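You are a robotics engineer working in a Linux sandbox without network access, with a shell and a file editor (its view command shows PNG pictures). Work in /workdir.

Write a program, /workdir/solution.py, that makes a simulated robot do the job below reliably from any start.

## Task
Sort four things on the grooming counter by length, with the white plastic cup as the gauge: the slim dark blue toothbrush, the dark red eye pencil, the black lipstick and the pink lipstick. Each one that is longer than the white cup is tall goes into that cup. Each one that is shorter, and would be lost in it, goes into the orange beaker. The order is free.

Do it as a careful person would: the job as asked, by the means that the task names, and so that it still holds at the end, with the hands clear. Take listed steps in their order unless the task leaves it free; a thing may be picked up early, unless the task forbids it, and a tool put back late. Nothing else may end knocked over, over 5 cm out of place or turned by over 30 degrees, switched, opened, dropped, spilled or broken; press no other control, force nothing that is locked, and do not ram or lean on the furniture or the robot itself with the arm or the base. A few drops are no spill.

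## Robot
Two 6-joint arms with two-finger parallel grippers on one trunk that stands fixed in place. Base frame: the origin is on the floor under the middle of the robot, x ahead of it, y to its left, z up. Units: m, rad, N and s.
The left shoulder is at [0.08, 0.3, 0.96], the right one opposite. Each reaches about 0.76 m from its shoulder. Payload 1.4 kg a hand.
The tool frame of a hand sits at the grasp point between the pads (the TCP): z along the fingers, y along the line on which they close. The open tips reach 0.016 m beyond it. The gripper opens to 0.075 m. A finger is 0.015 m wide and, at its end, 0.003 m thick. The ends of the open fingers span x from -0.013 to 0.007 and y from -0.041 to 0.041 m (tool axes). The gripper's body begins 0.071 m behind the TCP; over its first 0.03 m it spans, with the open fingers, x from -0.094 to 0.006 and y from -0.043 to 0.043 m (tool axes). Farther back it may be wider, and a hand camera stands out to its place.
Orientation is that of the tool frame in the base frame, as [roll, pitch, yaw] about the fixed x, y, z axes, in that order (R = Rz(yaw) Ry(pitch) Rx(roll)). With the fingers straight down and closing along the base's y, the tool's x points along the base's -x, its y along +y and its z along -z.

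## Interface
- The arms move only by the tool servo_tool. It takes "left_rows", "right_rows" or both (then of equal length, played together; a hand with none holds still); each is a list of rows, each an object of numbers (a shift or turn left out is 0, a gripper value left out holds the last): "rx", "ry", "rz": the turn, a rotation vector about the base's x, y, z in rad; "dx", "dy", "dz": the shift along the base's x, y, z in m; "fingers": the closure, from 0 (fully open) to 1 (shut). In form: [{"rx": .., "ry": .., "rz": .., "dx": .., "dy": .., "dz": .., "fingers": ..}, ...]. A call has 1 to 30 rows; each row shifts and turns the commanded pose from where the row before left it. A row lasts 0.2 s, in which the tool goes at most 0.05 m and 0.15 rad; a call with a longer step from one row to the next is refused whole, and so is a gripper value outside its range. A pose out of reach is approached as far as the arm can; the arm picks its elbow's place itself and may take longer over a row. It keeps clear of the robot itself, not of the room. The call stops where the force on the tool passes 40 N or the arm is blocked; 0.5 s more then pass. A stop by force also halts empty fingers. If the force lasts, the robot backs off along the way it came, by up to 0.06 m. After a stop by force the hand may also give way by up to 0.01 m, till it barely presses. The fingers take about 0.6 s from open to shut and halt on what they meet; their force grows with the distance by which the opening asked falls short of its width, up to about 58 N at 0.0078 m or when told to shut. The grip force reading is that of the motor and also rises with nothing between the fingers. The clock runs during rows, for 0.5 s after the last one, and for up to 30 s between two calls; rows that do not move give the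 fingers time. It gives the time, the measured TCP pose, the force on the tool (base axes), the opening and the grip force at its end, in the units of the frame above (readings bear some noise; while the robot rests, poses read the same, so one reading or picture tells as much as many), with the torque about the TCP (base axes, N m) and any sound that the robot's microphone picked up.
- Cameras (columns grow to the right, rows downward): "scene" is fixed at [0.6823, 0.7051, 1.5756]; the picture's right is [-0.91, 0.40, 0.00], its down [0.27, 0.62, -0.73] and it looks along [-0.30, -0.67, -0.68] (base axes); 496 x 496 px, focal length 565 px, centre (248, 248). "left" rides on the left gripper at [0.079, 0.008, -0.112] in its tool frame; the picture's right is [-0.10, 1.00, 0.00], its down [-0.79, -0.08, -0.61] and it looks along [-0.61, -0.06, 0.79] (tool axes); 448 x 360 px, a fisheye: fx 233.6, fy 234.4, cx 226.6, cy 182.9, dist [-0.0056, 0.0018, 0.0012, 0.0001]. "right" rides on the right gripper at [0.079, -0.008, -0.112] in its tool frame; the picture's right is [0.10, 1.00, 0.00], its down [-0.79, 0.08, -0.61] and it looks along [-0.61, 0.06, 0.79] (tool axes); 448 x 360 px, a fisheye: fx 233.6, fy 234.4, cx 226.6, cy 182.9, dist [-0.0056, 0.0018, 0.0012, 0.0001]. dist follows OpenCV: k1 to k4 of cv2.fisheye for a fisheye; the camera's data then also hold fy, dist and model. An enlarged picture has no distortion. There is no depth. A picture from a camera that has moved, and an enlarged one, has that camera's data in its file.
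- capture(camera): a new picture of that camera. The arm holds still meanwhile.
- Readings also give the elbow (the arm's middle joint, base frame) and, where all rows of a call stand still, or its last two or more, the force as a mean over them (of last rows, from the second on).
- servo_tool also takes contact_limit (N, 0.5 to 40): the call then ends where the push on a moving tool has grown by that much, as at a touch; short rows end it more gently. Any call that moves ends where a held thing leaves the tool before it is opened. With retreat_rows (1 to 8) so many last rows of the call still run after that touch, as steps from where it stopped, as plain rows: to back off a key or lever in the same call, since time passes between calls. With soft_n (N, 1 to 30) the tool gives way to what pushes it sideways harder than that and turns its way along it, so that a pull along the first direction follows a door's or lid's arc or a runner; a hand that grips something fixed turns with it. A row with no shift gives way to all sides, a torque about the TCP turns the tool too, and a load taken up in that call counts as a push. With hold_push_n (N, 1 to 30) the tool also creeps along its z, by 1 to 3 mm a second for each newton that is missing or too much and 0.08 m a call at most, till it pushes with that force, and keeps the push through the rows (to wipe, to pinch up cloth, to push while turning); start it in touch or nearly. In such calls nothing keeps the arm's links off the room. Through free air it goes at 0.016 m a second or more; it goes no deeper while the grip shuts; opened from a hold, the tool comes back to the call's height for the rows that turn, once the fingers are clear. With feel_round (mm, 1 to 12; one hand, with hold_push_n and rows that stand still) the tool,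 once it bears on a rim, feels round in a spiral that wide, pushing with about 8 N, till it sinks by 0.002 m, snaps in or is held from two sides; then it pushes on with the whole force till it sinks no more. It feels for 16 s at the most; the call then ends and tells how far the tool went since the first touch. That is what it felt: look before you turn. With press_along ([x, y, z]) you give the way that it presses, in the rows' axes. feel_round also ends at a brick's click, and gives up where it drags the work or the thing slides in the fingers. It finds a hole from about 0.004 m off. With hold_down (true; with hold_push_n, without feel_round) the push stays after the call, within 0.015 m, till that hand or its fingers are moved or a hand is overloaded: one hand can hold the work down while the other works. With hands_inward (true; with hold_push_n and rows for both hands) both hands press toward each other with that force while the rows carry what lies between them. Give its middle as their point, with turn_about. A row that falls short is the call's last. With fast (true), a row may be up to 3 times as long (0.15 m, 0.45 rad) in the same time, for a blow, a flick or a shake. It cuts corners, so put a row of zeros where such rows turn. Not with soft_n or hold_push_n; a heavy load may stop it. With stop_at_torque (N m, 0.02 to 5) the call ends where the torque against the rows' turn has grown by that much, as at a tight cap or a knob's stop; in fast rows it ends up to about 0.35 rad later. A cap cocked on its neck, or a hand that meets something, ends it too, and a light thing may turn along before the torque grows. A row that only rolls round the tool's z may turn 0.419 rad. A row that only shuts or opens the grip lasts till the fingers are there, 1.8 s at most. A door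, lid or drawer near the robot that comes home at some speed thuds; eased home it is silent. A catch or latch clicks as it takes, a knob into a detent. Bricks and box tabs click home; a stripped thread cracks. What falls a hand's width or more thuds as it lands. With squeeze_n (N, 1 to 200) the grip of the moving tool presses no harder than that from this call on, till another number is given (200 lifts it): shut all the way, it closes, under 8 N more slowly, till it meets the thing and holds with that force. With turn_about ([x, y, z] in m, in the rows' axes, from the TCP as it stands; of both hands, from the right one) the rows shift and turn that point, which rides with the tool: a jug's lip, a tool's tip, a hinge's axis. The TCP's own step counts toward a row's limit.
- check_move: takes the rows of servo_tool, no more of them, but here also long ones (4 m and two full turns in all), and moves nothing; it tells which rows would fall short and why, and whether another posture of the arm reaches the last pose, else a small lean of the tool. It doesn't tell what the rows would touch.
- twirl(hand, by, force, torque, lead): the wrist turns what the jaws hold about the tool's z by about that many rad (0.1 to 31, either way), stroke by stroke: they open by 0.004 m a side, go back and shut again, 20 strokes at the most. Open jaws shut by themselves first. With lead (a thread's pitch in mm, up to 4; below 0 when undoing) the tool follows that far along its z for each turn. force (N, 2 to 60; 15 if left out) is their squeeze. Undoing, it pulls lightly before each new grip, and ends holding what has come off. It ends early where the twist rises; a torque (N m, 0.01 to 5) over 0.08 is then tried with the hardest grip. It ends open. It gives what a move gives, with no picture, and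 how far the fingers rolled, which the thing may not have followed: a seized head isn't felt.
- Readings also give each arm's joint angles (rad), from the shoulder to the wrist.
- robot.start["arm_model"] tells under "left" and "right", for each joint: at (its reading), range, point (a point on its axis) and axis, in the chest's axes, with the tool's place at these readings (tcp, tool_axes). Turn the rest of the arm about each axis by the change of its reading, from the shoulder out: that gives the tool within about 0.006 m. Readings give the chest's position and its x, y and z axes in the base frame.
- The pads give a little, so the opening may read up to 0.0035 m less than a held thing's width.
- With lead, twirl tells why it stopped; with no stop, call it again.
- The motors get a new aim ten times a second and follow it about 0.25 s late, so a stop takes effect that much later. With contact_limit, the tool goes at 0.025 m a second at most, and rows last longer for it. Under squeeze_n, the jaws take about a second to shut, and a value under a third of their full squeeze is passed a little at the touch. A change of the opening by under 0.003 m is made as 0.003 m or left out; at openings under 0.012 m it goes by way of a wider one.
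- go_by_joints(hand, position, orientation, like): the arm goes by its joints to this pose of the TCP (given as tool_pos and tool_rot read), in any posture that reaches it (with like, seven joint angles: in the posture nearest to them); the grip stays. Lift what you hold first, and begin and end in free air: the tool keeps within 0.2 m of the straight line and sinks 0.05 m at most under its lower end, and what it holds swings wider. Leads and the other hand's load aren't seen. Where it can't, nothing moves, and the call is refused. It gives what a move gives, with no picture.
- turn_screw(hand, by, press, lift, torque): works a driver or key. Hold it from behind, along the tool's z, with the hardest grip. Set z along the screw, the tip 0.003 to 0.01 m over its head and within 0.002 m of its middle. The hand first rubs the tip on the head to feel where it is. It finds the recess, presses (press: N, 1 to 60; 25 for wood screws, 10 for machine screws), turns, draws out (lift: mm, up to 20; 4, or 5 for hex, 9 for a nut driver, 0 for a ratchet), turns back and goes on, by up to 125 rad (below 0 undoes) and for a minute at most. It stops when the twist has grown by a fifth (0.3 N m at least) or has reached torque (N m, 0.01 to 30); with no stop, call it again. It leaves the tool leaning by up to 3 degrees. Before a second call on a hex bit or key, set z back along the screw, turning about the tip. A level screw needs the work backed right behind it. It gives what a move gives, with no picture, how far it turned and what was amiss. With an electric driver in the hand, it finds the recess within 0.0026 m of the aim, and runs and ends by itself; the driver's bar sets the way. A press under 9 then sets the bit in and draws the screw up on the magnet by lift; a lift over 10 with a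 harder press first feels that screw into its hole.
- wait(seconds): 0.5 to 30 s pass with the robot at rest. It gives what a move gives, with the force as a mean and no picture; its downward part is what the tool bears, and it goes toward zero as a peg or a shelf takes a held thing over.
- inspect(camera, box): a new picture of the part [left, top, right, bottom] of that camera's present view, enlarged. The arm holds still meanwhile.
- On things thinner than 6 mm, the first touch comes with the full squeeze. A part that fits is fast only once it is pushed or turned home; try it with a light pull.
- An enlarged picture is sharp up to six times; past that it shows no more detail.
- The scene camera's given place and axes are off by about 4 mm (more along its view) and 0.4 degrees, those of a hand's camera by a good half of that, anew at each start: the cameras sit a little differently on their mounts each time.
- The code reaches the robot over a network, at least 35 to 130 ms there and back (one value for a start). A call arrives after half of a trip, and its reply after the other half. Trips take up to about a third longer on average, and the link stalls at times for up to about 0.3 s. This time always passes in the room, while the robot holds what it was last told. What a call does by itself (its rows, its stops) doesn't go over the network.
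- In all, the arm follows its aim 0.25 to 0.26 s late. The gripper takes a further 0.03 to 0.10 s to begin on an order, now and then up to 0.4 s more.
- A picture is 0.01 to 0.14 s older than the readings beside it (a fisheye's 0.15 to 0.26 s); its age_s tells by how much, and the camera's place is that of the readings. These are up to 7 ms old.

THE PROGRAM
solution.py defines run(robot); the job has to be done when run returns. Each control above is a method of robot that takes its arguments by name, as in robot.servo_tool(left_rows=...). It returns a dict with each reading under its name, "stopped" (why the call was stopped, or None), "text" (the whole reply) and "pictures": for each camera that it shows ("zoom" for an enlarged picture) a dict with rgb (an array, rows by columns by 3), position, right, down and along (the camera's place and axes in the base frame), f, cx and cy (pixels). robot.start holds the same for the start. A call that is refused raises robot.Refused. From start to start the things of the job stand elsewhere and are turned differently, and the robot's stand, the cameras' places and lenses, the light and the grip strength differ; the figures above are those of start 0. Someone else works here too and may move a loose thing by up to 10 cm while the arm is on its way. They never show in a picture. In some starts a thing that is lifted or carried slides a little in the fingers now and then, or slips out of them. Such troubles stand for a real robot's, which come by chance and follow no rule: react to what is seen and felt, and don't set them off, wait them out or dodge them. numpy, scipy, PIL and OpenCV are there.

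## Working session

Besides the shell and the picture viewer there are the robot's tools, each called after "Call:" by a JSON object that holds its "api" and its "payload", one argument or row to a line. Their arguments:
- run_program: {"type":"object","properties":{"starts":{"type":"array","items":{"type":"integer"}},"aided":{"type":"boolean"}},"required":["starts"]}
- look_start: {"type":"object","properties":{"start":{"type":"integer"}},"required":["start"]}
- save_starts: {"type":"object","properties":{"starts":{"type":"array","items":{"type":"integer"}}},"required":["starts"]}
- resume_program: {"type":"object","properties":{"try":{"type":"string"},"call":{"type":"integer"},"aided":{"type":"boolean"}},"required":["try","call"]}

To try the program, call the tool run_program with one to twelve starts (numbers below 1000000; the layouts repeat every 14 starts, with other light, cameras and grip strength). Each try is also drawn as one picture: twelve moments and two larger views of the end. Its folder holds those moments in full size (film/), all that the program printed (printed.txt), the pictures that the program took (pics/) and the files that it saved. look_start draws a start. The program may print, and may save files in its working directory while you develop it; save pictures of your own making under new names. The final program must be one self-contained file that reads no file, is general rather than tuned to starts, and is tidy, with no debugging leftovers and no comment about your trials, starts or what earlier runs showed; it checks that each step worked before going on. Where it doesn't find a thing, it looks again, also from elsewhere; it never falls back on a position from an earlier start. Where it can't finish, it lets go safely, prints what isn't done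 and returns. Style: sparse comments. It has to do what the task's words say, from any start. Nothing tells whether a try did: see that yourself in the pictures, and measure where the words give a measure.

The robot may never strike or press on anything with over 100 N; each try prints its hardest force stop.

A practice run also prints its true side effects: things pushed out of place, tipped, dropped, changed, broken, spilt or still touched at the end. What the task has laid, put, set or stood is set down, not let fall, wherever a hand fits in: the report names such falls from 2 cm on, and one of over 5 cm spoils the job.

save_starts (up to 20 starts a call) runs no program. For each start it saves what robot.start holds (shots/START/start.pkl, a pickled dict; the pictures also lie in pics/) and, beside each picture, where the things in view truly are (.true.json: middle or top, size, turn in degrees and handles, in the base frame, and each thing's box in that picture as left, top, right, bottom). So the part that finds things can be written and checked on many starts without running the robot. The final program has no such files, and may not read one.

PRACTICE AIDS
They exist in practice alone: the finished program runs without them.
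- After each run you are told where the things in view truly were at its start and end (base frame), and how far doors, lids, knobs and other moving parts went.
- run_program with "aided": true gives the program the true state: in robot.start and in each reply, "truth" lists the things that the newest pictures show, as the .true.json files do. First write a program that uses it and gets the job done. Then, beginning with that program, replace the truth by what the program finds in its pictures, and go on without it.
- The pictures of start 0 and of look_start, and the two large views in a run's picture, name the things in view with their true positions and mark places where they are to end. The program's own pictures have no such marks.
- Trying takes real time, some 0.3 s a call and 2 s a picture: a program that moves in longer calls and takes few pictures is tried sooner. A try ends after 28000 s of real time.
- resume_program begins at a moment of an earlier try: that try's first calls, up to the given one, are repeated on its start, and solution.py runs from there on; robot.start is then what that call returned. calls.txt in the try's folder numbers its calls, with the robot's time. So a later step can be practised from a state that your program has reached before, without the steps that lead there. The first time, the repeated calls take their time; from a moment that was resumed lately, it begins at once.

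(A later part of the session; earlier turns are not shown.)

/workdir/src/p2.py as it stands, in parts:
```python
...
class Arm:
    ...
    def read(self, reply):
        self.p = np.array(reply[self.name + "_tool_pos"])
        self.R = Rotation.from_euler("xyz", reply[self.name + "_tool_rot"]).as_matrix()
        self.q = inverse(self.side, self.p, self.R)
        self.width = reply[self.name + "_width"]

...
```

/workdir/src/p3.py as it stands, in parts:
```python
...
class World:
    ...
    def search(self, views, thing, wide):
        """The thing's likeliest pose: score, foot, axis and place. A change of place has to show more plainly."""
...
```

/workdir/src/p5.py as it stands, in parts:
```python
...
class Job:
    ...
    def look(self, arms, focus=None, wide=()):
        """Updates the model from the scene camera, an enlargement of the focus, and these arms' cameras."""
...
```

Call:
{"api": "run_program", "payload": {
  "starts": [15,19,21,23,26,24]
}}

```text
start 15: the program ran to its end; ended at 283 s after 167 calls; force stops 0; side effects: none; picture: runs/009_start15/film.png
truly, at the start (base frame, m): eye pencil middle [0.466, -0.078, 0.854], turned 90.0 degrees; rinsing cup middle [0.616, 0.127, 0.898], turned 102.0 degrees; lipstick middle [0.556, -0.14, 0.882], turned 90.0 degrees; measuring beaker middle [0.581, -0.034, 0.89], turned -43.0 degrees; lipstick middle [0.486, 0.05, 0.882], turned 90.0 degrees; spare toothbrush middle [0.535, 0.275, 0.858], turned 106.0 degrees; lipstick cap middle [0.556, -0.14, 0.901], turned 90.0 degrees; lipstick cap middle [0.486, 0.05, 0.901], turned 90.0 degrees; rechargeable battery middle [0.706, 0.19, 0.875], turned 90.0 degrees; rechargeable battery middle [0.696, 0.14, 0.875],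 turned 90.0 degrees; brush soap bottle middle [0.78, 0.3, 0.906], turned -90.0 degrees; electric toothbrush power button middle [0.763, 0.41, 0.94], slid to -0.0 (shut 0.0, open 0.002); brush soap bottle pump middle [0.774, 0.3, 0.99], slid to -0.0 (shut 0.0, open 0.014); mouth guard middle [0.746, -0.11, 0.86], turned 90.0 degrees; electric toothbrush middle [0.78, 0.41, 0.95], turned -90.0 degrees; toothbrush head middle [0.772, 0.41, 1.047], turned to -0.0 degrees (shut 0.0, open 360.0)
truly, at the end (base frame, m): eye pencil middle [0.632, 0.118, 0.909], turned 27.0 degrees; rinsing cup middle [0.616, 0.127, 0.898], turned 102.0 degrees; measuring beaker middle [0.581, -0.034, 0.89], turned -43.0 degrees; spare toothbrush middle [0.639, 0.133, 0.936], turned -65.0 degrees; lipstick cap middle [0.572, -0.037, 0.905], turned 94.0 degrees; lipstick cap middle [0.596, -0.027, 0.905], turned 71.0 degrees; rechargeable battery middle [0.706, 0.19, 0.875], turned 90.0 degrees; rechargeable battery middle [0.696, 0.14, 0.875], turned 90.0 degrees; brush soap bottle pump middle [0.774, 0.3, 0.99], slid to -0.0 (shut 0.0, open 0.014)
truly, parts that move: electric toothbrush power button slides from 0 (shut) to 2 (open) mm: -0 at the start, -0 to -0 on the way, -0 at the end; brush soap bottle pump slides from 0 (shut) to 14 (open) mm: -0 at the start, -0 to -0 on the way, -0 at the end; toothbrush head turns from 0 (shut) to 360 (open) degrees: -0 at the start, -0 to -0 on the way, -0 at the end; nail drawer slides from 0 (shut) to 400 (open) mm: 0 at the start, 0 to 0 on the way, 0 at the end; dental drawer slides from 0 (shut) to 400 (open) mm: 0 at the start, 0 to 0 on the way, 0 at the end; bath thermometer power button slides from 0 (shut) to 2 (open) mm: -0 at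 the start, -0 to -0 on the way, -0 at the end; spares drawer slides from 0 (shut) to 400 (open) mm: 0 at the start, 0 to 0 on the way, 0 at the end; make-up drawer slides from 0 (shut) to 400 (open) mm: 0 at the start, 0 to 0 on the way, 0 at the end
calls 167 clock 282.6 cpu 64

start 19: the program ran to its end; ended at 309 s after 179 calls; force stops 0; side effects: none; picture: runs/009_start19/film.png
truly, at the start (base frame, m): eye pencil middle [0.529, -0.184, 0.854], turned 73.0 degrees; rinsing cup middle [0.683, 0.078, 0.898], turned -1.0 degrees; lipstick middle [0.61, -0.204, 0.882], turned 90.0 degrees; measuring beaker middle [0.614, -0.027, 0.89], turned -3.0 degrees; lipstick middle [0.54, -0.014, 0.882], turned 90.0 degrees; spare toothbrush middle [0.551, 0.253, 0.858], turned 63.0 degrees; lipstick cap middle [0.61, -0.204, 0.901], turned 90.0 degrees; lipstick cap middle [0.54, -0.014, 0.901], turned 90.0 degrees; gel brush middle [0.735, -0.411, 0.856], turned -92.0 degrees; electric toothbrush power button middle [0.763, 0.31, 0.94], slid to -0.0 (shut 0.0, open 0.002); make-up drawer middle [0.681, 0.467, 0.707], slid to 0.0 (shut 0.0, open 0.4); dental drawer middle [0.681, -0.108, 0.707], slid to 0.0 (shut 0.0, open 0.4); electric toothbrush middle [0.78, 0.31, 0.95], turned -90.0 degrees; brush soap bottle middle [0.78, 0.2, 0.906], turned -90.0 degrees; rechargeable battery middle [0.76, 0.126, 0.875], turned 90.0 degrees; brush soap bottle pump middle [0.774, 0.2, 0.99], slid to -0.0 (shut 0.0, open 0.014)
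truly, at the end (base frame, m): eye pencil middle [0.692, 0.077, 0.907], turned 21.0 degrees; rinsing cup middle [0.683, 0.078, 0.898], turned -1.0 degrees; measuring beaker middle [0.612, -0.024, 0.89], turned 0.0 degrees; spare toothbrush middle [0.697, 0.102, 0.936], turned -122.0 degrees; lipstick cap middle [0.598, -0.034, 0.905], turned 66.0 degrees; lipstick cap middle [0.627, -0.028, 0.905], turned 94.0 degrees; toothbrush head middle [0.772, 0.31, 1.047], turned to -0.0 degrees (shut 0.0, open 360.0); brush soap bottle pump middle [0.774, 0.2, 0.99], slid to -0.0 (shut 0.0, open 0.014)
truly, parts that move: electric toothbrush power button slides from 0 (shut) to 2 (open) mm: -0 at the start, -0 to -0 on the way, -0 at the end; make-up drawer slides from 0 (shut) to 400 (open) mm: 0 at the start, 0 to 0 on the way, 0 at the end; dental drawer slides from 0 (shut) to 400 (open) mm: 0 at the start, 0 to 0 on the way, 0 at the end; brush soap bottle pump slides from 0 (shut) to 14 (open) mm: -0 at the start, -0 to -0 on the way, -0 at the end; toothbrush head turns from 0 (shut) to 360 (open) degrees: -0 at the start, -0 to -0 on the way, -0 at the end; bath thermometer power button slides from 0 (shut) to 2 (open) mm: -0 at the start, -0 to -0 on the way, -0 at the end; UV sanitiser start button slides from 0 (shut) to 3 (open) mm: -0 at the start, -0 to -0 on the way, -0 at the end; water flosser power button slides from 0 (shut) to 3 (open) mm: -0 at the start, -0 to -0 on the way, -0 at the end
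calls 179 clock 308.2 cpu 68

start 21: the program ran to its end; ended at 235 s after 145 calls; force stops 0; side effects: none; picture: runs/009_start21/film.png
truly, at the start (base frame, m): eye pencil middle [0.467, -0.078, 0.854], turned 90.0 degrees; rinsing cup middle [0.619, 0.141, 0.898], turned -87.0 degrees; lipstick middle [0.557, -0.14, 0.882], turned 90.0 degrees; measuring beaker middle [0.569, -0.053, 0.89], turned -143.0 degrees; lipstick middle [0.487, 0.05, 0.882], turned 90.0 degrees; spare toothbrush middle [0.479, 0.334, 0.858], turned 8.0 degrees; lipstick cap middle [0.557, -0.14, 0.901], turned 90.0 degrees; lipstick cap middle [0.487, 0.05, 0.901], turned 90.0 degrees; rechargeable battery middle [0.707, 0.19, 0.875], turned 90.0 degrees; rechargeable battery middle [0.697, 0.14, 0.875], turned 90.0 degrees; brush soap bottle middle [0.78, 0.3, 0.906], turned -90.0 degrees; electric toothbrush power button middle [0.763, 0.41, 0.94], slid to -0.0 (shut 0.0, open 0.002); brush soap bottle pump middle [0.774, 0.3, 0.99], slid to -0.0 (shut 0.0, open 0.014); mouth guard middle [0.747, -0.11, 0.86], turned 90.0 degrees; electric toothbrush middle [0.78, 0.41, 0.95], turned -90.0 degrees; make-up drawer middle [0.681, 0.567, 0.707], slid to 0.0 (shut 0.0, open 0.4)
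truly, at the end (base frame, m): eye pencil middle [0.627, 0.145, 0.907], turned 12.0 degrees; rinsing cup middle [0.619, 0.141, 0.898], turned -87.0 degrees; lipstick middle [0.55, -0.051, 0.886], turned 69.0 degrees; measuring beaker middle [0.567, -0.054, 0.89], turned -143.0 degrees; spare toothbrush middle [0.643, 0.134, 0.937], turned -77.0 degrees; lipstick cap middle [0.55, -0.051, 0.905], turned 69.0 degrees; lipstick cap middle [0.583, -0.064, 0.905], turned 85.0 degrees; rechargeable battery middle [0.707, 0.19, 0.875], turned 90.0 degrees; rechargeable battery middle [0.697, 0.14, 0.875], turned 90.0 degrees; brush soap bottle pump middle [0.774, 0.3, 0.99], slid to -0.0 (shut 0.0, open 0.014)
truly, parts that move: electric toothbrush power button slides from 0 (shut) to 2 (open) mm: -0 at the start, -0 to -0 on the way, -0 at the end; brush soap bottle pump slides from 0 (shut) to 14 (open) mm: -0 at the start, -0 to -0 on the way, -0 at the end; make-up drawer slides from 0 (shut) to 400 (open) mm: 0 at the start, 0 to 0 on the way, 0 at the end; nail drawer slides from 0 (shut) to 400 (open) mm: 0 at the start, 0 to 0 on the way, 0 at the end; dental drawer slides from 0 (shut) to 400 (open) mm: 0 at the start, 0 to 0 on the way, 0 at the end; toothbrush head turns from 0 (shut) to 360 (open) degrees: -0 at the start, -0 to -0 on the way, -0 at the end
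calls 145 clock 234.6 cpu 57

start 23: the program ran to its end; ended at 274 s after 161 calls; force stops 0; side effects: none; picture: runs/009_start23/film.png
truly, at the start (base frame, m): eye pencil middle [0.468, -0.178, 0.854], turned 90.0 degrees; rinsing cup middle [0.621, 0.074, 0.898], turned -81.0 degrees; lipstick middle [0.558, -0.24, 0.882], turned 90.0 degrees; measuring beaker middle [0.565, -0.155, 0.89], turned 112.0 degrees; lipstick middle [0.488, -0.05, 0.882], turned 90.0 degrees; spare toothbrush middle [0.508, 0.174, 0.858], turned 127.0 degrees; lipstick cap middle [0.558, -0.24, 0.901], turned 90.0 degrees; lipstick cap middle [0.488, -0.05, 0.901], turned 90.0 degrees; mouth guard middle [0.748, -0.21, 0.86], turned 90.0 degrees; electric toothbrush power button middle [0.763, 0.31, 0.94], slid to -0.0 (shut 0.0, open 0.002); make-up drawer middle [0.681, 0.467, 0.707], slid to 0.0 (shut 0.0, open 0.4); rechargeable battery middle [0.708, 0.09, 0.875], turned 90.0 degrees; jewellery tray middle [0.748, -0.15, 0.858], turned -90.0 degrees; electric toothbrush middle [0.78, 0.31, 0.95], turned -90.0 degrees; dental drawer middle [0.681, -0.108, 0.707], slid to 0.0 (shut 0.0, open 0.4); brush soap bottle middle [0.78, 0.2, 0.906], turned -90.0 degrees
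truly, at the end (base frame, m): eye pencil middle [0.616, 0.085, 0.907], turned 84.0 degrees; rinsing cup middle [0.621, 0.076, 0.898], turned -80.0 degrees; lipstick middle [0.545, -0.162, 0.886], turned 69.0 degrees; measuring beaker middle [0.563, -0.157, 0.89], turned 111.0 degrees; spare toothbrush middle [0.61, 0.054, 0.935], turned -167.0 degrees; lipstick cap middle [0.545, -0.162, 0.905], turned 69.0 degrees; lipstick cap middle [0.576, -0.152, 0.905], turned 75.0 degrees; brush soap bottle pump middle [0.774, 0.2, 0.99], slid to -0.0 (shut 0.0, open 0.014)
truly, parts that move: electric toothbrush power button slides from 0 (shut) to 2 (open) mm: -0 at the start, -0 to -0 on the way, -0 at the end; make-up drawer slides from 0 (shut) to 400 (open) mm: 0 at the start, 0 to 0 on the way, 0 at the end; dental drawer slides from 0 (shut) to 400 (open) mm: 0 at the start, 0 to 0 on the way, 0 at the end; toothbrush head turns from 0 (shut) to 360 (open) degrees: -0 at the start, -0 to -0 on the way, -0 at the end; brush soap bottle pump slides from 0 (shut) to 14 (open) mm: -0 at the start, -0 to -0 on the way, -0 at the end; bath thermometer power button slides from 0 (shut) to 2 (open) mm: -0 at the start, -0 to -0 on the way, -0 at the end
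calls 161 clock 272.8 cpu 58

start 26: the program ran to its end; ended at 365 s after 196 calls; force stops 0; side effects: none; picture: runs/009_start26/film.png
truly, at the start (base frame, m): eye pencil middle [0.471, -0.128, 0.854], turned 90.0 degrees; rinsing cup middle [0.606, 0.128, 0.898], turned 72.0 degrees; lipstick middle [0.561, -0.19, 0.882], turned 90.0 degrees; measuring beaker middle [0.547, -0.089, 0.89], turned -94.0 degrees; lipstick middle [0.491, 0.0, 0.882], turned 90.0 degrees; spare toothbrush middle [0.514, 0.237, 0.858], turned 66.0 degrees; lipstick cap middle [0.561, -0.19, 0.901], turned 90.0 degrees; lipstick cap middle [0.491, 0.0, 0.901], turned 90.0 degrees; rechargeable battery middle [0.711, 0.14, 0.875], turned 90.0 degrees; rechargeable battery middle [0.701, 0.09, 0.875], turned 90.0 degrees; mouth guard middle [0.751, -0.16, 0.86], turned 90.0 degrees; brush soap bottle middle [0.78, 0.25, 0.906], turned -90.0 degrees; electric toothbrush middle [0.78, 0.36, 0.95], turned -90.0 degrees; brush soap bottle pump middle [0.774, 0.25, 0.99], slid to -0.0 (shut 0.0, open 0.014); make-up drawer middle [0.681, 0.517, 0.707], slid to 0.0 (shut 0.0, open 0.4); bath thermometer middle [0.801, -0.379, 0.856], turned -88.0 degrees
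truly, at the end (base frame, m): eye pencil middle [0.62, 0.125, 0.908], turned 36.0 degrees; rinsing cup middle [0.607, 0.128, 0.898], turned 72.0 degrees; measuring beaker middle [0.547, -0.089, 0.89], turned -94.0 degrees; spare toothbrush middle [0.628, 0.14, 0.935], turned 4.0 degrees; lipstick cap middle [0.558, -0.1, 0.905], turned 95.0 degrees; lipstick cap middle [0.562, -0.076, 0.905], turned -165.0 degrees; rechargeable battery middle [0.711, 0.14, 0.875], turned 90.0 degrees; brush soap bottle pump middle [0.774, 0.25, 0.99], slid to -0.0 (shut 0.0, open 0.014); rechargeable battery middle [0.701, 0.09, 0.875], turned 90.0 degrees
truly, parts that move: brush soap bottle pump slides from 0 (shut) to 14 (open) mm: -0 at the start, -0 to -0 on the way, -0 at the end; make-up drawer slides from 0 (shut) to 400 (open) mm: 0 at the start, 0 to 0 on the way, 0 at the end; toothbrush head turns from 0 (shut) to 360 (open) degrees: -0 at the start, -0 to -0 on the way, -0 at the end; dental drawer slides from 0 (shut) to 400 (open) mm: 0 at the start, 0 to 0 on the way, 0 at the end; bath thermometer power button slides from 0 (shut) to 2 (open) mm: -0 at the start, -0 to -0 on the way, -0 at the end; nail drawer slides from 0 (shut) to 400 (open) mm: 0 at the start, 0 to 0 on the way, 0 at the end; ultrasonic cleaner start button slides from 0 (shut) to 3 (open) mm: -0 at the start, -0 to -0 on the way, -0 at the end; electric toothbrush power button slides from 0 (shut) to 2 (open) mm: -0 at the start, -0 to -0 on the way, -0 at the end
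calls 196 clock 364.6 cpu 82

start 24: the program ran to its end; ended at 288 s after 168 calls; force stops 0; side effects: none; picture: runs/009_start24/film.png
truly, at the start (base frame, m): eye pencil middle [0.5, -0.11, 0.854], turned 150.0 degrees; rinsing cup middle [0.667, 0.131, 0.898], turned 48.0 degrees; lipstick middle [0.61, -0.155, 0.882], turned 90.0 degrees; measuring beaker middle [0.63, -0.043, 0.89], turned -27.0 degrees; lipstick middle [0.54, 0.035, 0.882], turned 90.0 degrees; spare toothbrush middle [0.516, 0.269, 0.858], turned 100.0 degrees; lipstick cap middle [0.61, -0.155, 0.901], turned 90.0 degrees; lipstick cap middle [0.54, 0.035, 0.901], turned 90.0 degrees; gel brush middle [0.735, -0.361, 0.856], turned -92.0 degrees; electric toothbrush power button middle [0.763, 0.36, 0.94], slid to -0.0 (shut 0.0, open 0.002); rechargeable battery middle [0.76, 0.175, 0.875], turned 90.0 degrees; brush soap bottle middle [0.78, 0.25, 0.906], turned -90.0 degrees; electric toothbrush middle [0.78, 0.36, 0.95], turned -90.0 degrees; brush soap bottle pump middle [0.774, 0.25, 0.99], slid to -0.0 (shut 0.0, open 0.014); rechargeable battery middle [0.75, 0.125, 0.875], turned 90.0 degrees; make-up drawer middle [0.681, 0.517, 0.707], slid to 0.0 (shut 0.0, open 0.4)
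truly, at the end (base frame, m): eye pencil middle [0.649, 0.135, 0.91], turned 132.0 degrees; rinsing cup middle [0.667, 0.131, 0.898], turned 48.0 degrees; lipstick middle [0.625, -0.049, 0.886], turned 90.0 degrees; measuring beaker middle [0.63, -0.043, 0.89], turned -27.0 degrees; lipstick middle [0.644, -0.037, 0.886], turned 65.0 degrees; spare toothbrush middle [0.648, 0.113, 0.936], turned -173.0 degrees; lipstick cap middle [0.625, -0.049, 0.905], turned 90.0 degrees; lipstick cap middle [0.644, -0.037, 0.905], turned 65.0 degrees; brush soap bottle pump middle [0.774, 0.25, 0.99], slid to -0.0 (shut 0.0, open 0.014)
truly, parts that move: electric toothbrush power button slides from 0 (shut) to 2 (open) mm: -0 at the start, -0 to -0 on the way, -0 at the end; brush soap bottle pump slides from 0 (shut) to 14 (open) mm: -0 at the start, -0 to -0 on the way, -0 at the end; make-up drawer slides from 0 (shut) to 400 (open) mm: 0 at the start, 0 to 0 on the way, 0 at the end; toothbrush head turns from 0 (shut) to 360 (open) degrees: -0 at the start, -0 to -0 on the way, -0 at the end; dental drawer slides from 0 (shut) to 400 (open) mm: 0 at the start, 0 to 0 on the way, 0 at the end; bath thermometer power button slides from 0 (shut) to 2 (open) mm: -0 at the start, -0 to -0 on the way, -0 at the end
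calls 168 clock 287.6 cpu 64
```

```bash
cd /workdir; cat > dev/ev.py <<'EOF'
import sys,re
for d in sys.argv[1:]:
    out=[];last=''
    for l in open(d+'/trace.txt'):
        m=re.match(r'\[(\d+) \d+s\]\s+(.*)',l)
        if not m: out.append(l.rstrip());continue
        n,t=m.groups()
        if t.startswith('PLAN'):
            q=t.split();k=[i for i,x in enumerate(q) if x.startswith('c=')][0];out.append('\n   %s %s%s %s'%(q[2][:3],q[k-2][0],q[k-1],q[k][2:]))
        elif t.startswith('insertion'): last=re.search(r'c=(\S+) drop=(\d+)',t).expand(r'c\1 d\2')
        elif t.startswith('widest'): out.append('(%s o%s)'%(last,t.split()[1]))
        elif t.startswith('shut'): out.append(t.split()[1])
        elif re.match(r'(PICK|LOWER|INSERT|SET_DOWN) (False|None)|LOOK_FROM|route',t): out.append('<%s@%s>'%(t[:16],n))
        elif t.startswith('REPLY'): out.append('<%s@%s>'%(t[6:].replace('None','').replace('[]','').strip()[:80],n))
        elif t.startswith('look'):
            m=re.search(r'inhand a=(\S+) s=(\S+)',t)
            if m and (not out or out[-1]!='%s/%s'%m.groups()): out.append('%s/%s'%m.groups())
            if t.split()[0]!='look1':
                for m in re.finditer(r'(\w\w\w[?!]?(?:<(?:ora|whi)>)?)@\[[^]]*\] el(\S+) az\S+ x\S+ sc(\S+?)(?:;|$| )',t): out.append('{%s:%s %s}'%(t.split()[0][4:],m[1],m[3]))
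    print(d.split('/')[-1],' '.join(out))
EOF
python dev/ev.py runs/009_*
```

```text
009_start15 
   pin rD 0.9 w=19.8 50/65 (c0.7 d2 o30) {7:pin<ora> 0.59} 
   bla rD 1.3 w=19.8 35/58 (c1.4 d4 o30) {13:bla<ora> 0.48} 
   eye rD 6.1 w=6.8 113/112 (c1.4 d2 o47) {19:eye<whi> 0.70} 
   too lRs 1.2 w=9.0 -75/137 {23:too 0.62} 
   too lD 2.8 w=9.0 73/122 (c2.3 d2 o20) {29:too<whi> 0.52}
009_start19 
   pin lD 1.2 {2:pin 0.85} {2:bla 0.76} {2:eye 0.81} w=18.6 44/57 (c2.0 d6 o30) {7:pin<ora> 0.74} 
   bla rD 2.3 w=18.6 50/58 {12:eye? 0.00} (c2.3 d10 o33) {13:bla<ora> 0.48} 
   eye rD 7.0 {15:eye 0.68} <PICK None@83> 
   eye rD 4.0 w=7.0 108/103 (c2.2 d3 o17) {21:eye<whi> 0.55} 
   too lRs 1.9 w=9.3 -66/113 {25:too 0.70} 
   too lD 3.2 w=9.3 84/122 (c2.5 d2 o50) {31:too<whi> 0.31}
009_start21 
   pin lD 0.8 w=18.7 38/59 (c0.8 d2 o30) {7:pin<ora> 0.64} 
   bla rD 1.7 w=20.5 43/60 (c1.3 d4 o30) {13:bla<ora> 0.28} 
   eye lD 3.5 w=7.0 65/114 {18:too? 0.00} (c1.4 d2 o23) {19:eye<whi> 0.68} 
   too lD 4.7 w=9.1 80/115 {24:eye?<whi> 0.05} (c2.8 d2 o23) {25:too<whi> 0.69}
009_start23 
   pin rD 1.2 w=18.7 49/61 (c0.8 d2 o30) {7:pin<ora> 0.72} 
   bla rD 1.3 w=19.7 35/59 (c1.9 d2 o30) {13:bla<ora> 0.52} 
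   eye rD 4.9 w=7.0 <stopped in row 11 (right hand): the held thing left the tool; the comm@84> <INSERT False@84> {16:eye 0.76} 
   eye rD 3.7 w=6.5 88/101 (c1.4 d2 o20) {22:eye<whi> 0.70} 
   too lD 3.7 w=9.4 68/130 (c2.0 d2 o50) {28:too<whi> 0.42}
009_start24 
   pin rD 1.2 w=20.7 44/64 (c0.7 d2 o30) {7:pin<ora> 0.91} 
   bla rD 2.4 {8:eye? 0.00} w=19.8 43/65 (c1.2 d5 o30) {13:bla<ora> 0.06} 
   eye rD 4.3 w=7.0 72/117 (c2.7 d2 o29) {19:eye<whi> 0.64} 
   too lRs 3.8 w=8.9 -57/114 {23:too 0.59} 
   too rD 5.4 w=9.1 73/118 (c4.0 d2 o23) {29:too<whi> 0.58}
009_start26 
   pin lD 0.8 w=20.0 39/60 (c0.7 d2 o30) {7:pin<ora> 0.77} 
   bla rD 2.5 w=20.5 27/54 (c1.9 d4 o30) {13:bla<ora> 0.66} 
   eye rRs 2.6 w=6.9 -105/56 {17:eye 0.71} 
   eye rD 2.3 w=6.9 105/104 (c1.4 d2 o17) {23:eye<whi> 0.69} 
   too lRs 1.2 w=9.0 -74/117 {27:too 0.65} 
   too lD 3.0 w=9.7 79/128 (c2.4 d2 o50) {33:too<whi> 0.56}
```

Call:
{"api": "run_program", "payload": {
  "starts": [14,16,17,18,20,22,25,27]
}}

```text
start 14: the program ran to its end; ended at 368 s after 208 calls; force stops 0; side effects: none; picture: runs/010_start14/film.png
truly, at the start (base frame, m): eye pencil middle [0.503, -0.157, 0.854], turned -121.0 degrees; rinsing cup middle [0.642, 0.176, 0.898], turned 117.0 degrees; lipstick middle [0.61, -0.173, 0.882], turned 90.0 degrees; measuring beaker middle [0.631, -0.052, 0.89], turned -137.0 degrees; lipstick middle [0.54, 0.017, 0.882], turned 90.0 degrees; spare toothbrush middle [0.511, 0.35, 0.858], turned 120.0 degrees; lipstick cap middle [0.61, -0.173, 0.901], turned 90.0 degrees; lipstick cap middle [0.54, 0.017, 0.901], turned 90.0 degrees; gel brush middle [0.735, -0.311, 0.856], turned -92.0 degrees; brush soap bottle middle [0.78, 0.3, 0.906],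 turned -90.0 degrees; electric toothbrush power button middle [0.763, 0.41, 0.94], slid to -0.0 (shut 0.0, open 0.002); rechargeable battery middle [0.76, 0.157, 0.875], turned 90.0 degrees; brush soap bottle pump middle [0.774, 0.3, 0.99], slid to -0.0 (shut 0.0, open 0.014); electric toothbrush middle [0.78, 0.41, 0.95], turned -90.0 degrees; rechargeable battery middle [0.75, 0.107, 0.875], turned 90.0 degrees; toothbrush head middle [0.772, 0.41, 1.047], turned to -0.0 degrees (shut 0.0, open 360.0)
truly, at the end (base frame, m): eye pencil middle [0.65, 0.182, 0.907], turned 70.0 degrees; rinsing cup middle [0.642, 0.176, 0.898], turned 117.0 degrees; measuring beaker middle [0.628, -0.055, 0.89], turned -139.0 degrees; spare toothbrush middle [0.637, 0.152, 0.935], turned -146.0 degrees; lipstick cap middle [0.614, -0.06, 0.905], turned 80.0 degrees; lipstick cap middle [0.641, -0.05, 0.905], turned 86.0 degrees; brush soap bottle pump middle [0.774, 0.3, 0.99], slid to -0.0 (shut 0.0, open 0.014)
truly, parts that move: electric toothbrush power button slides from 0 (shut) to 2 (open) mm: -0 at the start, -0 to -0 on the way, -0 at the end; brush soap bottle pump slides from 0 (shut) to 14 (open) mm: -0 at the start, -0 to -0 on the way, -0 at the end; toothbrush head turns from 0 (shut) to 360 (open) degrees: -0 at the start, -0 to -0 on the way, -0 at the end; nail drawer slides from 0 (shut) to 400 (open) mm: 0 at the start, 0 to 0 on the way, 0 at the end; dental drawer slides from 0 (shut) to 400 (open) mm: 0 at the start, 0 to 0 on the way, 0 at the end; bath thermometer power button slides from 0 (shut) to 2 (open) mm: -0 at the start, -0 to -0 on the way, -0 at the end; UV sanitiser start button slides from 0 (shut) to 3 (open) mm: -0 at the start, -0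 to -0 on the way, -0 at the end; ultrasonic cleaner start button slides from 0 (shut) to 3 (open) mm: -0 at the start, -0 to -0 on the way, -0 at the end
calls 208 clock 367.2 cpu 83

start 16: the program ran to its end; ended at 355 s after 204 calls; force stops 0; side effects: none; picture: runs/010_start16/film.png
truly, at the start (base frame, m): eye pencil middle [0.522, -0.169, 0.854], turned -141.0 degrees; rinsing cup middle [0.686, 0.114, 0.898], turned -79.0 degrees; lipstick middle [0.628, -0.19, 0.882], turned 90.0 degrees; measuring beaker middle [0.629, -0.057, 0.89], turned 94.0 degrees; lipstick middle [0.558, 0.0, 0.882], turned 90.0 degrees; spare toothbrush middle [0.512, 0.206, 0.858], turned 57.0 degrees; lipstick cap middle [0.628, -0.19, 0.901], turned 90.0 degrees; lipstick cap middle [0.558, 0.0, 0.901], turned 90.0 degrees; gel brush middle [0.735, -0.361, 0.856], turned -92.0 degrees; electric toothbrush power button middle [0.763, 0.36, 0.94], slid to -0.0 (shut 0.0, open 0.002); brush soap bottle middle [0.78, 0.25, 0.906], turned -90.0 degrees; electric toothbrush middle [0.78, 0.36, 0.95], turned -90.0 degrees; brush soap bottle pump middle [0.774, 0.25, 0.99], slid to -0.0 (shut 0.0, open 0.014); make-up drawer middle [0.681, 0.517, 0.707], slid to 0.0 (shut 0.0, open 0.4); bath thermometer middle [0.801, -0.379, 0.856], turned -88.0 degrees; dental drawer middle [0.681, -0.058, 0.707], slid to 0.0 (shut 0.0, open 0.4)
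truly, at the end (base frame, m): eye pencil middle [0.688, 0.102, 0.907], turned -37.0 degrees; rinsing cup middle [0.686, 0.114, 0.898], turned -79.0 degrees; measuring beaker middle [0.715, -0.095, 0.89], turned 94.0 degrees; spare toothbrush middle [0.71, 0.105, 0.936], turned -154.0 degrees; lipstick cap middle [0.693, -0.089, 0.905], turned 78.0 degrees
truly, parts that move: electric toothbrush power button slides from 0 (shut) to 2 (open) mm: -0 at the start, -0 to -0 on the way, -0 at the end; brush soap bottle pump slides from 0 (shut) to 14 (open) mm: -0 at the start, -0 to -0 on the way, -0 at the end; make-up drawer slides from 0 (shut) to 400 (open) mm: 0 at the start, 0 to 0 on the way, 0 at the end; dental drawer slides from 0 (shut) to 400 (open) mm: 0 at the start, 0 to 0 on the way, 0 at the end; toothbrush head turns from 0 (shut) to 360 (open) degrees: -0 at the start, -0 to -0 on the way, -0 at the end; bath thermometer power button slides from 0 (shut) to 2 (open) mm: -0 at the start, -0 to -0 on the way, -0 at the end; UV sanitiser start button slides from 0 (shut) to 3 (open) mm: -0 at the start, -0 to -0 on the way, -0 at the end; ultrasonic cleaner start button slides from 0 (shut) to 3 (open) mm: -0 at the start, -0 to -0 on the way, -0 at the end
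calls 204 clock 354.1 cpu 83

start 17: the program ran to its end; ended at 243 s after 152 calls; force stops 0; side effects: none; picture: runs/010_start17/film.png
truly, at the start (base frame, m): eye pencil middle [0.527, -0.064, 0.854], turned 74.0 degrees; rinsing cup middle [0.673, 0.173, 0.898], turned -7.0 degrees; lipstick middle [0.647, -0.14, 0.882], turned 90.0 degrees; measuring beaker middle [0.697, -0.023, 0.89], turned 110.0 degrees; lipstick middle [0.577, 0.05, 0.882], turned 90.0 degrees; spare toothbrush middle [0.544, 0.32, 0.858], turned -141.0 degrees; lipstick cap middle [0.647, -0.14, 0.901], turned 90.0 degrees; lipstick cap middle [0.577, 0.05, 0.901], turned 90.0 degrees; gel brush middle [0.735, -0.311, 0.856], turned -92.0 degrees; brush soap bottle middle [0.78, 0.3, 0.906], turned -90.0 degrees; electric toothbrush power button middle [0.763, 0.41, 0.94], slid to -0.0 (shut 0.0, open 0.002); brush soap bottle pump middle [0.774, 0.3, 0.99], slid to -0.0 (shut 0.0, open 0.014); electric toothbrush middle [0.78, 0.41, 0.95], turned -90.0 degrees; bath thermometer middle [0.801, -0.329, 0.856], turned -88.0 degrees; rechargeable battery middle [0.797, 0.19, 0.875], turned 90.0 degrees; rechargeable battery middle [0.787, 0.14, 0.875], turned 90.0 degrees
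truly, at the end (base frame, m): eye pencil middle [0.688, 0.157, 0.912], turned -73.0 degrees; rinsing cup middle [0.673, 0.173, 0.898], turned -7.0 degrees; measuring beaker middle [0.697, -0.023, 0.89], turned 110.0 degrees; spare toothbrush middle [0.697, 0.171, 0.935], turned -128.0 degrees; lipstick cap middle [0.686, -0.024, 0.905], turned 83.0 degrees; brush soap bottle pump middle [0.774, 0.3, 0.99], slid to -0.0 (shut 0.0, open 0.014)
truly, parts that move: electric toothbrush power button slides from 0 (shut) to 2 (open) mm: -0 at the start, -0 to -0 on the way, -0 at the end; brush soap bottle pump slides from 0 (shut) to 14 (open) mm: -0 at the start, -0 to -0 on the way, -0 at the end; toothbrush head turns from 0 (shut) to 360 (open) degrees: -0 at the start, -0 to -0 on the way, -0 at the end; nail drawer slides from 0 (shut) to 400 (open) mm: 0 at the start, 0 to 0 on the way, 0 at the end; dental drawer slides from 0 (shut) to 400 (open) mm: 0 at the start, 0 to 0 on the way, 0 at the end; UV sanitiser start button slides from 0 (shut) to 3 (open) mm: -0 at the start, -0 to -0 on the way, -0 at the end; bath thermometer power button slides from 0 (shut) to 2 (open) mm: -0 at the start, -0 to -0 on the way, -0 at the end; ultrasonic cleaner start button slides from 0 (shut) to 3 (open) mm: -0 at the start, -0 to -0 on the way, -0 at the end
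calls 152 clock 242.6 cpu 59

start 18: the program ran to its end; ended at 349 s after 197 calls; force stops 0; side effects: none; picture: runs/010_start18/film.png
truly, at the start (base frame, m): eye pencil middle [0.522, -0.165, 0.854], turned -175.0 degrees; rinsing cup middle [0.688, 0.055, 0.898], turned -91.0 degrees; lipstick middle [0.658, -0.24, 0.882], turned 90.0 degrees; measuring beaker middle [0.691, -0.113, 0.89], turned 157.0 degrees; lipstick middle [0.588, -0.05, 0.882], turned 90.0 degrees; spare toothbrush middle [0.517, 0.172, 0.858], turned 96.0 degrees; lipstick cap middle [0.658, -0.24, 0.901], turned 90.0 degrees; lipstick cap middle [0.588, -0.05, 0.901], turned 90.0 degrees; gel brush middle [0.735, -0.411, 0.856], turned -92.0 degrees; electric toothbrush power button middle [0.763, 0.31, 0.94], slid to -0.0 (shut 0.0, open 0.002); make-up drawer middle [0.681, 0.467, 0.707], slid to 0.0 (shut 0.0, open 0.4); electric toothbrush middle [0.78, 0.31, 0.95], turned -90.0 degrees; dental drawer middle [0.681, -0.108, 0.707], slid to 0.0 (shut 0.0, open 0.4); brush soap bottle middle [0.78, 0.2, 0.906], turned -90.0 degrees; brush soap bottle pump middle [0.774, 0.2, 0.99], slid to -0.0 (shut 0.0, open 0.014); toothbrush head middle [0.772, 0.31, 1.047], turned to -0.0 degrees (shut 0.0, open 360.0)
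truly, at the end (base frame, m): eye pencil middle [0.686, 0.077, 0.913], turned 77.0 degrees; rinsing cup middle [0.688, 0.055, 0.898], turned -91.0 degrees; lipstick middle [0.672, -0.119, 0.886], turned 115.0 degrees; measuring beaker middle [0.69, -0.115, 0.89], turned 157.0 degrees; spare toothbrush middle [0.676, 0.076, 0.935], turned -8.0 degrees; lipstick cap middle [0.672, -0.119, 0.905], turned 115.0 degrees; lipstick cap middle [0.703, -0.114, 0.905], turned 72.0 degrees; brush soap bottle pump middle [0.774, 0.2, 0.99], slid to -0.0 (shut 0.0, open 0.014)
truly, parts that move: electric toothbrush power button slides from 0 (shut) to 2 (open) mm: -0 at the start, -0 to -0 on the way, -0 at the end; make-up drawer slides from 0 (shut) to 400 (open) mm: 0 at the start, 0 to 0 on the way, 0 at the end; dental drawer slides from 0 (shut) to 400 (open) mm: 0 at the start, 0 to 0 on the way, 0 at the end; brush soap bottle pump slides from 0 (shut) to 14 (open) mm: -0 at the start, -0 to -0 on the way, -0 at the end; toothbrush head turns from 0 (shut) to 360 (open) degrees: -0 at the start, -0 to -0 on the way, -0 at the end; UV sanitiser start button slides from 0 (shut) to 3 (open) mm: -0 at the start, -0 to -0 on the way, -0 at the end; bath thermometer power button slides from 0 (shut) to 2 (open) mm: -0 at the start, -0 to -0 on the way, -0 at the end; spares drawer slides from 0 (shut) to 400 (open) mm: 0 at the start, 0 to 0 on the way, 0 at the end
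calls 197 clock 348.2 cpu 81

start 20: the program ran to its end; ended at 287 s after 171 calls; force stops 0; side effects: none; picture: runs/010_start20/film.png
truly, at the start (base frame, m): eye pencil middle [0.503, -0.1, 0.854], turned 85.0 degrees; rinsing cup middle [0.634, 0.131, 0.898], turned 173.0 degrees; lipstick middle [0.61, -0.152, 0.882], turned 90.0 degrees; measuring beaker middle [0.637, -0.047, 0.89], turned -76.0 degrees; lipstick middle [0.54, 0.038, 0.882], turned 90.0 degrees; spare toothbrush middle [0.518, 0.33, 0.858], turned 106.0 degrees; lipstick cap middle [0.61, -0.152, 0.901], turned 90.0 degrees; lipstick cap middle [0.54, 0.038, 0.901], turned 90.0 degrees; gel brush middle [0.735, -0.361, 0.856], turned -92.0 degrees; electric toothbrush power button middle [0.763, 0.36, 0.94], slid to -0.0 (shut 0.0, open 0.002); rechargeable battery middle [0.76, 0.178, 0.875], turned 90.0 degrees; brush soap bottle middle [0.78, 0.25, 0.906], turned -90.0 degrees; electric toothbrush middle [0.78, 0.36, 0.95], turned -90.0 degrees; rechargeable battery middle [0.75, 0.128, 0.875], turned 90.0 degrees; brush soap bottle pump middle [0.774, 0.25, 0.99], slid to -0.0 (shut 0.0, open 0.014); make-up drawer middle [0.681, 0.517, 0.707], slid to 0.0 (shut 0.0, open 0.4)
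truly, at the end (base frame, m): eye pencil middle [0.639, 0.137, 0.907], turned 47.0 degrees; rinsing cup middle [0.634, 0.131, 0.898], turned 173.0 degrees; lipstick middle [0.624, -0.035, 0.886], turned 85.0 degrees; measuring beaker middle [0.636, -0.048, 0.89], turned -78.0 degrees; spare toothbrush middle [0.658, 0.139, 0.937], turned -69.0 degrees; lipstick cap middle [0.624, -0.035, 0.905], turned 85.0 degrees; lipstick cap middle [0.652, -0.057, 0.905], turned 85.0 degrees; brush soap bottle pump middle [0.774, 0.25, 0.99], slid to -0.0 (shut 0.0, open 0.014)
truly, parts that move: electric toothbrush power button slides from 0 (shut) to 2 (open) mm: -0 at the start, -0 to -0 on the way, -0 at the end; brush soap bottle pump slides from 0 (shut) to 14 (open) mm: -0 at the start, -0 to -0 on the way, -0 at the end; make-up drawer slides from 0 (shut) to 400 (open) mm: 0 at the start, 0 to 0 on the way, 0 at the end; toothbrush head turns from 0 (shut) to 360 (open) degrees: -0 at the start, -0 to -0 on the way, -0 at the end; dental drawer slides from 0 (shut) to 400 (open) mm: 0 at the start, 0 to 0 on the way, 0 at the end; water flosser power button slides from 0 (shut) to 3 (open) mm: -0 at the start, -0 to -0 on the way, -0 at the end
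calls 171 clock 286.2 cpu 70

start 22: the program ran to its end; ended at 308 s after 178 calls; force stops 0; side effects: none; picture: runs/010_start22/film.png
truly, at the start (base frame, m): eye pencil middle [0.511, -0.082, 0.854], turned 18.0 degrees; rinsing cup middle [0.604, 0.197, 0.898], turned -106.0 degrees; lipstick middle [0.564, -0.14, 0.882], turned 90.0 degrees; measuring beaker middle [0.618, 0.028, 0.89], turned 14.0 degrees; lipstick middle [0.494, 0.05, 0.882], turned 90.0 degrees; spare toothbrush middle [0.51, 0.336, 0.858], turned 122.0 degrees; lipstick cap middle [0.564, -0.14, 0.901], turned 90.0 degrees; lipstick cap middle [0.494, 0.05, 0.901], turned 90.0 degrees; rechargeable battery middle [0.714, 0.19, 0.875], turned 90.0 degrees; gel brush middle [0.735, -0.311, 0.856], turned -92.0 degrees; rechargeable battery middle [0.704, 0.14, 0.875], turned 90.0 degrees; brush soap bottle middle [0.78, 0.3, 0.906], turned -90.0 degrees; electric toothbrush power button middle [0.763, 0.41, 0.94], slid to -0.0 (shut 0.0, open 0.002); brush soap bottle pump middle [0.774, 0.3, 0.99], slid to -0.0 (shut 0.0, open 0.014); electric toothbrush middle [0.78, 0.41, 0.95], turned -90.0 degrees; bath thermometer middle [0.801, -0.329, 0.856], turned -88.0 degrees
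truly, at the end (base frame, m): eye pencil middle [0.614, 0.2, 0.907], turned 56.0 degrees; rinsing cup middle [0.604, 0.197, 0.898], turned -106.0 degrees; measuring beaker middle [0.618, 0.028, 0.89], turned 14.0 degrees; spare toothbrush middle [0.609, 0.173, 0.935], turned 153.0 degrees; lipstick cap middle [0.606, 0.041, 0.905], turned 87.0 degrees; lipstick cap middle [0.63, 0.02, 0.905], turned 122.0 degrees; rechargeable battery middle [0.714, 0.19, 0.875], turned 90.0 degrees; rechargeable battery middle [0.704, 0.14, 0.875], turned 90.0 degrees; brush soap bottle pump middle [0.774, 0.3, 0.99], slid to -0.0 (shut 0.0, open 0.014)
truly, parts that move: electric toothbrush power button slides from 0 (shut) to 2 (open) mm: -0 at the start, -0 to -0 on the way, -0 at the end; brush soap bottle pump slides from 0 (shut) to 14 (open) mm: -0 at the start, -0 to -0 on the way, -0 at the end; nail drawer slides from 0 (shut) to 400 (open) mm: 0 at the start, 0 to 0 on the way, 0 at the end; dental drawer slides from 0 (shut) to 400 (open) mm: 0 at the start, 0 to 0 on the way, 0 at the end; toothbrush head turns from 0 (shut) to 360 (open) degrees: -0 at the start, -0 to -0 on the way, -0 at the end; water flosser power button slides from 0 (shut) to 3 (open) mm: -0 at the start, -0 to -0 on the way, -0 at the end; make-up drawer slides from 0 (shut) to 400 (open) mm: 0 at the start, 0 to 0 on the way, 0 at the end
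calls 178 clock 307.0 cpu 75

start 25: the program ran to its end; ended at 287 s after 168 calls; force stops 0; side effects: none; picture: runs/010_start25/film.png
truly, at the start (base frame, m): eye pencil middle [0.528, -0.149, 0.854], turned 141.0 degrees; rinsing cup middle [0.6, 0.039, 0.898], turned 92.0 degrees; lipstick middle [0.564, -0.24, 0.882], turned 90.0 degrees; measuring beaker middle [0.639, -0.156, 0.89], turned 88.0 degrees; lipstick middle [0.494, -0.05, 0.882], turned 90.0 degrees; spare toothbrush middle [0.516, 0.282, 0.858], turned 79.0 degrees; lipstick cap middle [0.564, -0.24, 0.901], turned 90.0 degrees; lipstick cap middle [0.494, -0.05, 0.901], turned 90.0 degrees; gel brush middle [0.735, -0.411, 0.856], turned -92.0 degrees; electric toothbrush power button middle [0.763, 0.31, 0.94], slid to -0.0 (shut 0.0, open 0.002); mouth guard middle [0.754, -0.21, 0.86], turned 90.0 degrees; make-up drawer middle [0.681, 0.467, 0.707], slid to 0.0 (shut 0.0, open 0.4); rechargeable battery middle [0.714, 0.09, 0.875], turned 90.0 degrees; electric toothbrush middle [0.78, 0.31, 0.95], turned -90.0 degrees; dental drawer middle [0.681, -0.108, 0.707], slid to 0.0 (shut 0.0, open 0.4); jewellery tray middle [0.754, -0.15, 0.858], turned -90.0 degrees
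truly, at the end (base frame, m): eye pencil middle [0.61, 0.044, 0.907], turned -20.0 degrees; rinsing cup middle [0.6, 0.039, 0.898], turned 92.0 degrees; measuring beaker middle [0.639, -0.156, 0.89], turned 88.0 degrees; spare toothbrush middle [0.621, 0.029, 0.935], turned -91.0 degrees; lipstick cap middle [0.624, -0.171, 0.905], turned 108.0 degrees; lipstick cap middle [0.651, -0.151, 0.905], turned 76.0 degrees; brush soap bottle pump middle [0.774, 0.2, 0.99], slid to -0.0 (shut 0.0, open 0.014); rechargeable battery middle [0.714, 0.09, 0.875], turned 90.0 degrees
truly, parts that move: electric toothbrush power button slides from 0 (shut) to 2 (open) mm: -0 at the start, -0 to -0 on the way, -0 at the end; make-up drawer slides from 0 (shut) to 400 (open) mm: 0 at the start, 0 to 0 on the way, 0 at the end; dental drawer slides from 0 (shut) to 400 (open) mm: 0 at the start, 0 to 0 on the way, 0 at the end; toothbrush head turns from 0 (shut) to 360 (open) degrees: -0 at the start, -0 to -0 on the way, -0 at the end; brush soap bottle pump slides from 0 (shut) to 14 (open) mm: -0 at the start, -0 to -0 on the way, -0 at the end; bath thermometer power button slides from 0 (shut) to 2 (open) mm: -0 at the start, -0 to -0 on the way, -0 at the end; spares drawer slides from 0 (shut) to 400 (open) mm: 0 at the start, 0 to 0 on the way, 0 at the end
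calls 168 clock 286.5 cpu 67

start 27: the program ran to its end; ended at 320 s after 185 calls; force stops 0; side effects: none; picture: runs/010_start27/film.png
truly, at the start (base frame, m): eye pencil middle [0.5, -0.122, 0.854], turned 82.0 degrees; rinsing cup middle [0.606, 0.123, 0.898], turned 65.0 degrees; lipstick middle [0.564, -0.19, 0.882], turned 90.0 degrees; measuring beaker middle [0.621, -0.047, 0.89], turned 67.0 degrees; lipstick middle [0.494, 0.0, 0.882], turned 90.0 degrees; spare toothbrush middle [0.543, 0.29, 0.858], turned 38.0 degrees; lipstick cap middle [0.564, -0.19, 0.901], turned 90.0 degrees; lipstick cap middle [0.494, 0.0, 0.901], turned 90.0 degrees; gel brush middle [0.735, -0.361, 0.856], turned -92.0 degrees; rechargeable battery middle [0.714, 0.14, 0.875], turned 90.0 degrees; rechargeable battery middle [0.704, 0.09, 0.875], turned 90.0 degrees; electric toothbrush power button middle [0.763, 0.36, 0.94], slid to -0.0 (shut 0.0, open 0.002); mouth guard middle [0.754, -0.16, 0.86], turned 90.0 degrees; brush soap bottle middle [0.78, 0.25, 0.906], turned -90.0 degrees; electric toothbrush middle [0.78, 0.36, 0.95], turned -90.0 degrees; brush soap bottle pump middle [0.774, 0.25, 0.99], slid to -0.0 (shut 0.0, open 0.014)
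truly, at the end (base frame, m): eye pencil middle [0.614, 0.126, 0.907], turned 43.0 degrees; rinsing cup middle [0.606, 0.123, 0.898], turned 64.0 degrees; lipstick middle [0.598, -0.051, 0.886], turned 50.0 degrees; measuring beaker middle [0.621, -0.047, 0.89], turned 66.0 degrees; spare toothbrush middle [0.595, 0.097, 0.935], turned -86.0 degrees; lipstick cap middle [0.598, -0.051, 0.905], turned 50.0 degrees; lipstick cap middle [0.633, -0.042, 0.905], turned 83.0 degrees; brush soap bottle pump middle [0.774, 0.25, 0.99], slid to -0.0 (shut 0.0, open 0.014); rechargeable battery middle [0.714, 0.14, 0.875], turned 90.0 degrees; rechargeable battery middle [0.704, 0.09, 0.875], turned 90.0 degrees
truly, parts that move: electric toothbrush power button slides from 0 (shut) to 2 (open) mm: -0 at the start, -0 to -0 on the way, -0 at the end; brush soap bottle pump slides from 0 (shut) to 14 (open) mm: -0 at the start, -0 to -0 on the way, -0 at the end; toothbrush head turns from 0 (shut) to 360 (open) degrees: -0 at the start, -0 to -0 on the way, -0 at the end; dental drawer slides from 0 (shut) to 400 (open) mm: 0 at the start, 0 to 0 on the way, 0 at the end; make-up drawer slides from 0 (shut) to 400 (open) mm: 0 at the start, 0 to 0 on the way, 0 at the end
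calls 185 clock 319.9 cpu 72
```

```bash
cd /workdir; python dev/ev.py runs/010_*; python - <<'EOF'
import cv2,numpy as np,glob
ims=[]
for s in (16,17):
    f=sorted(glob.glob(f'runs/010_start{s}/look*.jpg'))
    t=open(f'runs/010_start{s}/trace.txt').read()
    import re
    n=re.findall(r'look(\d+) .*bla\??<ora>',t)[0]
    ims.append(cv2.imread(f'runs/010_start{s}/look{int(n):02d}.jpg')[:,:992])
cv2.imwrite('/tmp/a.jpg',np.hstack(ims))
EOF
```

```text
010_start14 
   pin rD 0.9 w=18.7 53/65 {6:bla? 0.14} (c0.8 d2 o30) {7:pin<ora> 0.79} 
   bla rD 3.5 w=18.7 44/56 (c2.5 d9 o30) {13:bla<ora> 0.52} 
   eye rRs 3.8 w=6.8 -46/69 {17:eye 0.72} 
   eye lD 2.0 {19:eye 0.77} <PICK None@110> 
   eye lD 2.7 w=6.8 60/107 (c1.7 d2 o17) {25:eye<whi> 0.38} 
   too lRs 1.2 w=9.0 -75/106 {29:too 0.69} 
   too lD 3.8 w=9.0 78/128 (c2.8 d2 o50) {35:too<whi> 0.45}
010_start16 
   pin rD 1.1 {3:ora 0.80} <PICK None@17> 
   pin rD 4.0 w=18.7 65/63 {8:bla? 0.14} (c1.8 d6 o30) {9:pin<ora> 0.66} 
   bla rD 3.9 w=20.1 63/63 (c3.2 d13 o30) {15:bla<ora> 0.56} 
   eye rRs 2.9 w=7.1 -56/85 {19:eye 0.80} 
   eye lD 1.9 w=7.1 74/104 (c1.7 d2 o17) {25:eye<whi> 0.68} 
   too lRs 1.7 w=8.8 -72/128 {29:too 0.55} 
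   too lD 3.4 w=9.2 80/118 (c2.6 d2 o23) {35:too<whi> 0.58}
010_start17 
   pin rD 2.8 {2:eye? 0.00} {3:eye? 0.00} w=18.8 58/62 {4:bla? 0.00} 58/62 {5:bla? 0.00} 58/62 {6:bla? 0.00} (c2.6 d11 o30) {7:pin<ora> 0.81} 
   bla rD 4.1 w=18.8 65/64 (c2.6 d11 o30) {13:bla<ora> 0.58} 
   eye lD 5.9 {15:eye 0.56} <PICK None@82> 
   eye lD 5.0 w=6.2 65/108 (c1.8 d2 o17) {21:eye<whi> 0.83} 
   too lD 3.2 w=9.0 109/119 (c2.2 d2 o35) {27:too<whi> 0.73}
010_start18 
   pin rD 2.0 w=18.6 54/65 (c1.0 d2 o30) {7:pin<ora> 0.54} 
   bla rD 3.7 w=20.3 57/64 (c2.4 d9 o33) {13:bla<ora> 0.34} 
   eye rRs 5.4 w=7.0 -72/76 {17:eye 0.67} 
   eye rD 2.9 w=7.0 75/106 (c2.2 d2 o23) {23:eye<whi> 0.71} 
   too lRs 3.6 w=9.5 -60/90 {27:too 0.68} 
   too rD 4.7 w=9.3 78/120 (c3.1 d2 o50) {33:too<whi> 0.59}
010_start20 
   pin lD 1.4 w=18.8 50/63 (c1.6 d6 o30) {7:pin<ora> 0.72} 
   bla lD 5.1 w=18.6 65/61 (c3.2 d14 o30) {13:bla<ora> 0.32} 
   eye rD 4.2 w=7.0 111/109 {17:too? 0.00} 111/109 (c1.7 d3 o47) {19:eye<whi> 0.80} 
   too lRs 1.3 w=9.6 -75/113 {23:too 0.70} 
   too lD 4.4 w=9.2 76/126 76/128 (c2.8 d2 o20) {30:too<whi> 0.77}
010_start22 
   pin lD 1.0 w=20.9 42/54 (c1.1 d2 o30) {7:pin<ora> 0.68} 
   bla lD 2.8 w=19.1 55/64 (c1.5 d7 o30) {13:bla<ora> 0.68} 
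   eye rD 4.9 w=6.8 116/113 (c1.9 d4 o47) {19:eye<whi> 0.51} 
   too lRs 1.5 {21:too 0.74} <PICK None@118> 
   too lRs 2.2 w=9.4 -75/135 {25:too 0.63} 
   too lD 3.1 w=9.7 80/127 (c2.2 d2 o50) {31:too<whi> 0.66}
010_start25 
   pin rD 0.9 w=18.5 48/57 (c1.2 d2 o30) {7:pin<ora> 0.56} 
   bla rD 2.3 w=20.9 45/60 (c2.0 d4 o30) {13:bla<ora> 0.32} 
   eye rD 2.3 w=7.4 74/113 (c1.7 d2 o17) {19:eye<whi> 0.51} 
   too lRs 4.8 w=9.5 -50/142 {23:too 0.51} 
   too rD 4.4 w=9.4 75/108 (c3.1 d2 o20) {29:too<whi> 0.55}
010_start27 
   pin rD 1.2 w=18.6 49/58 {5:bla? 0.00} 49/58 (c1.2 d2 o30) {7:pin<ora> 0.70} 
   bla rD 3.2 w=18.9 44/58 (c3.3 d14 o30) {13:bla<ora> 0.30} 
   eye rD 2.8 w=6.3 102/98 (c1.9 d3 o35) {19:eye<whi> 0.73} 
   too lD 5.1 {21:too 0.84} <PICK None@118> 
   too lRs 1.7 w=9.0 -52/132 -51/131 {26:too 0.74} 
   too lD 3.3 w=9.0 73/130 (c2.6 d2 o50) {32:too<whi> 0.66}
```

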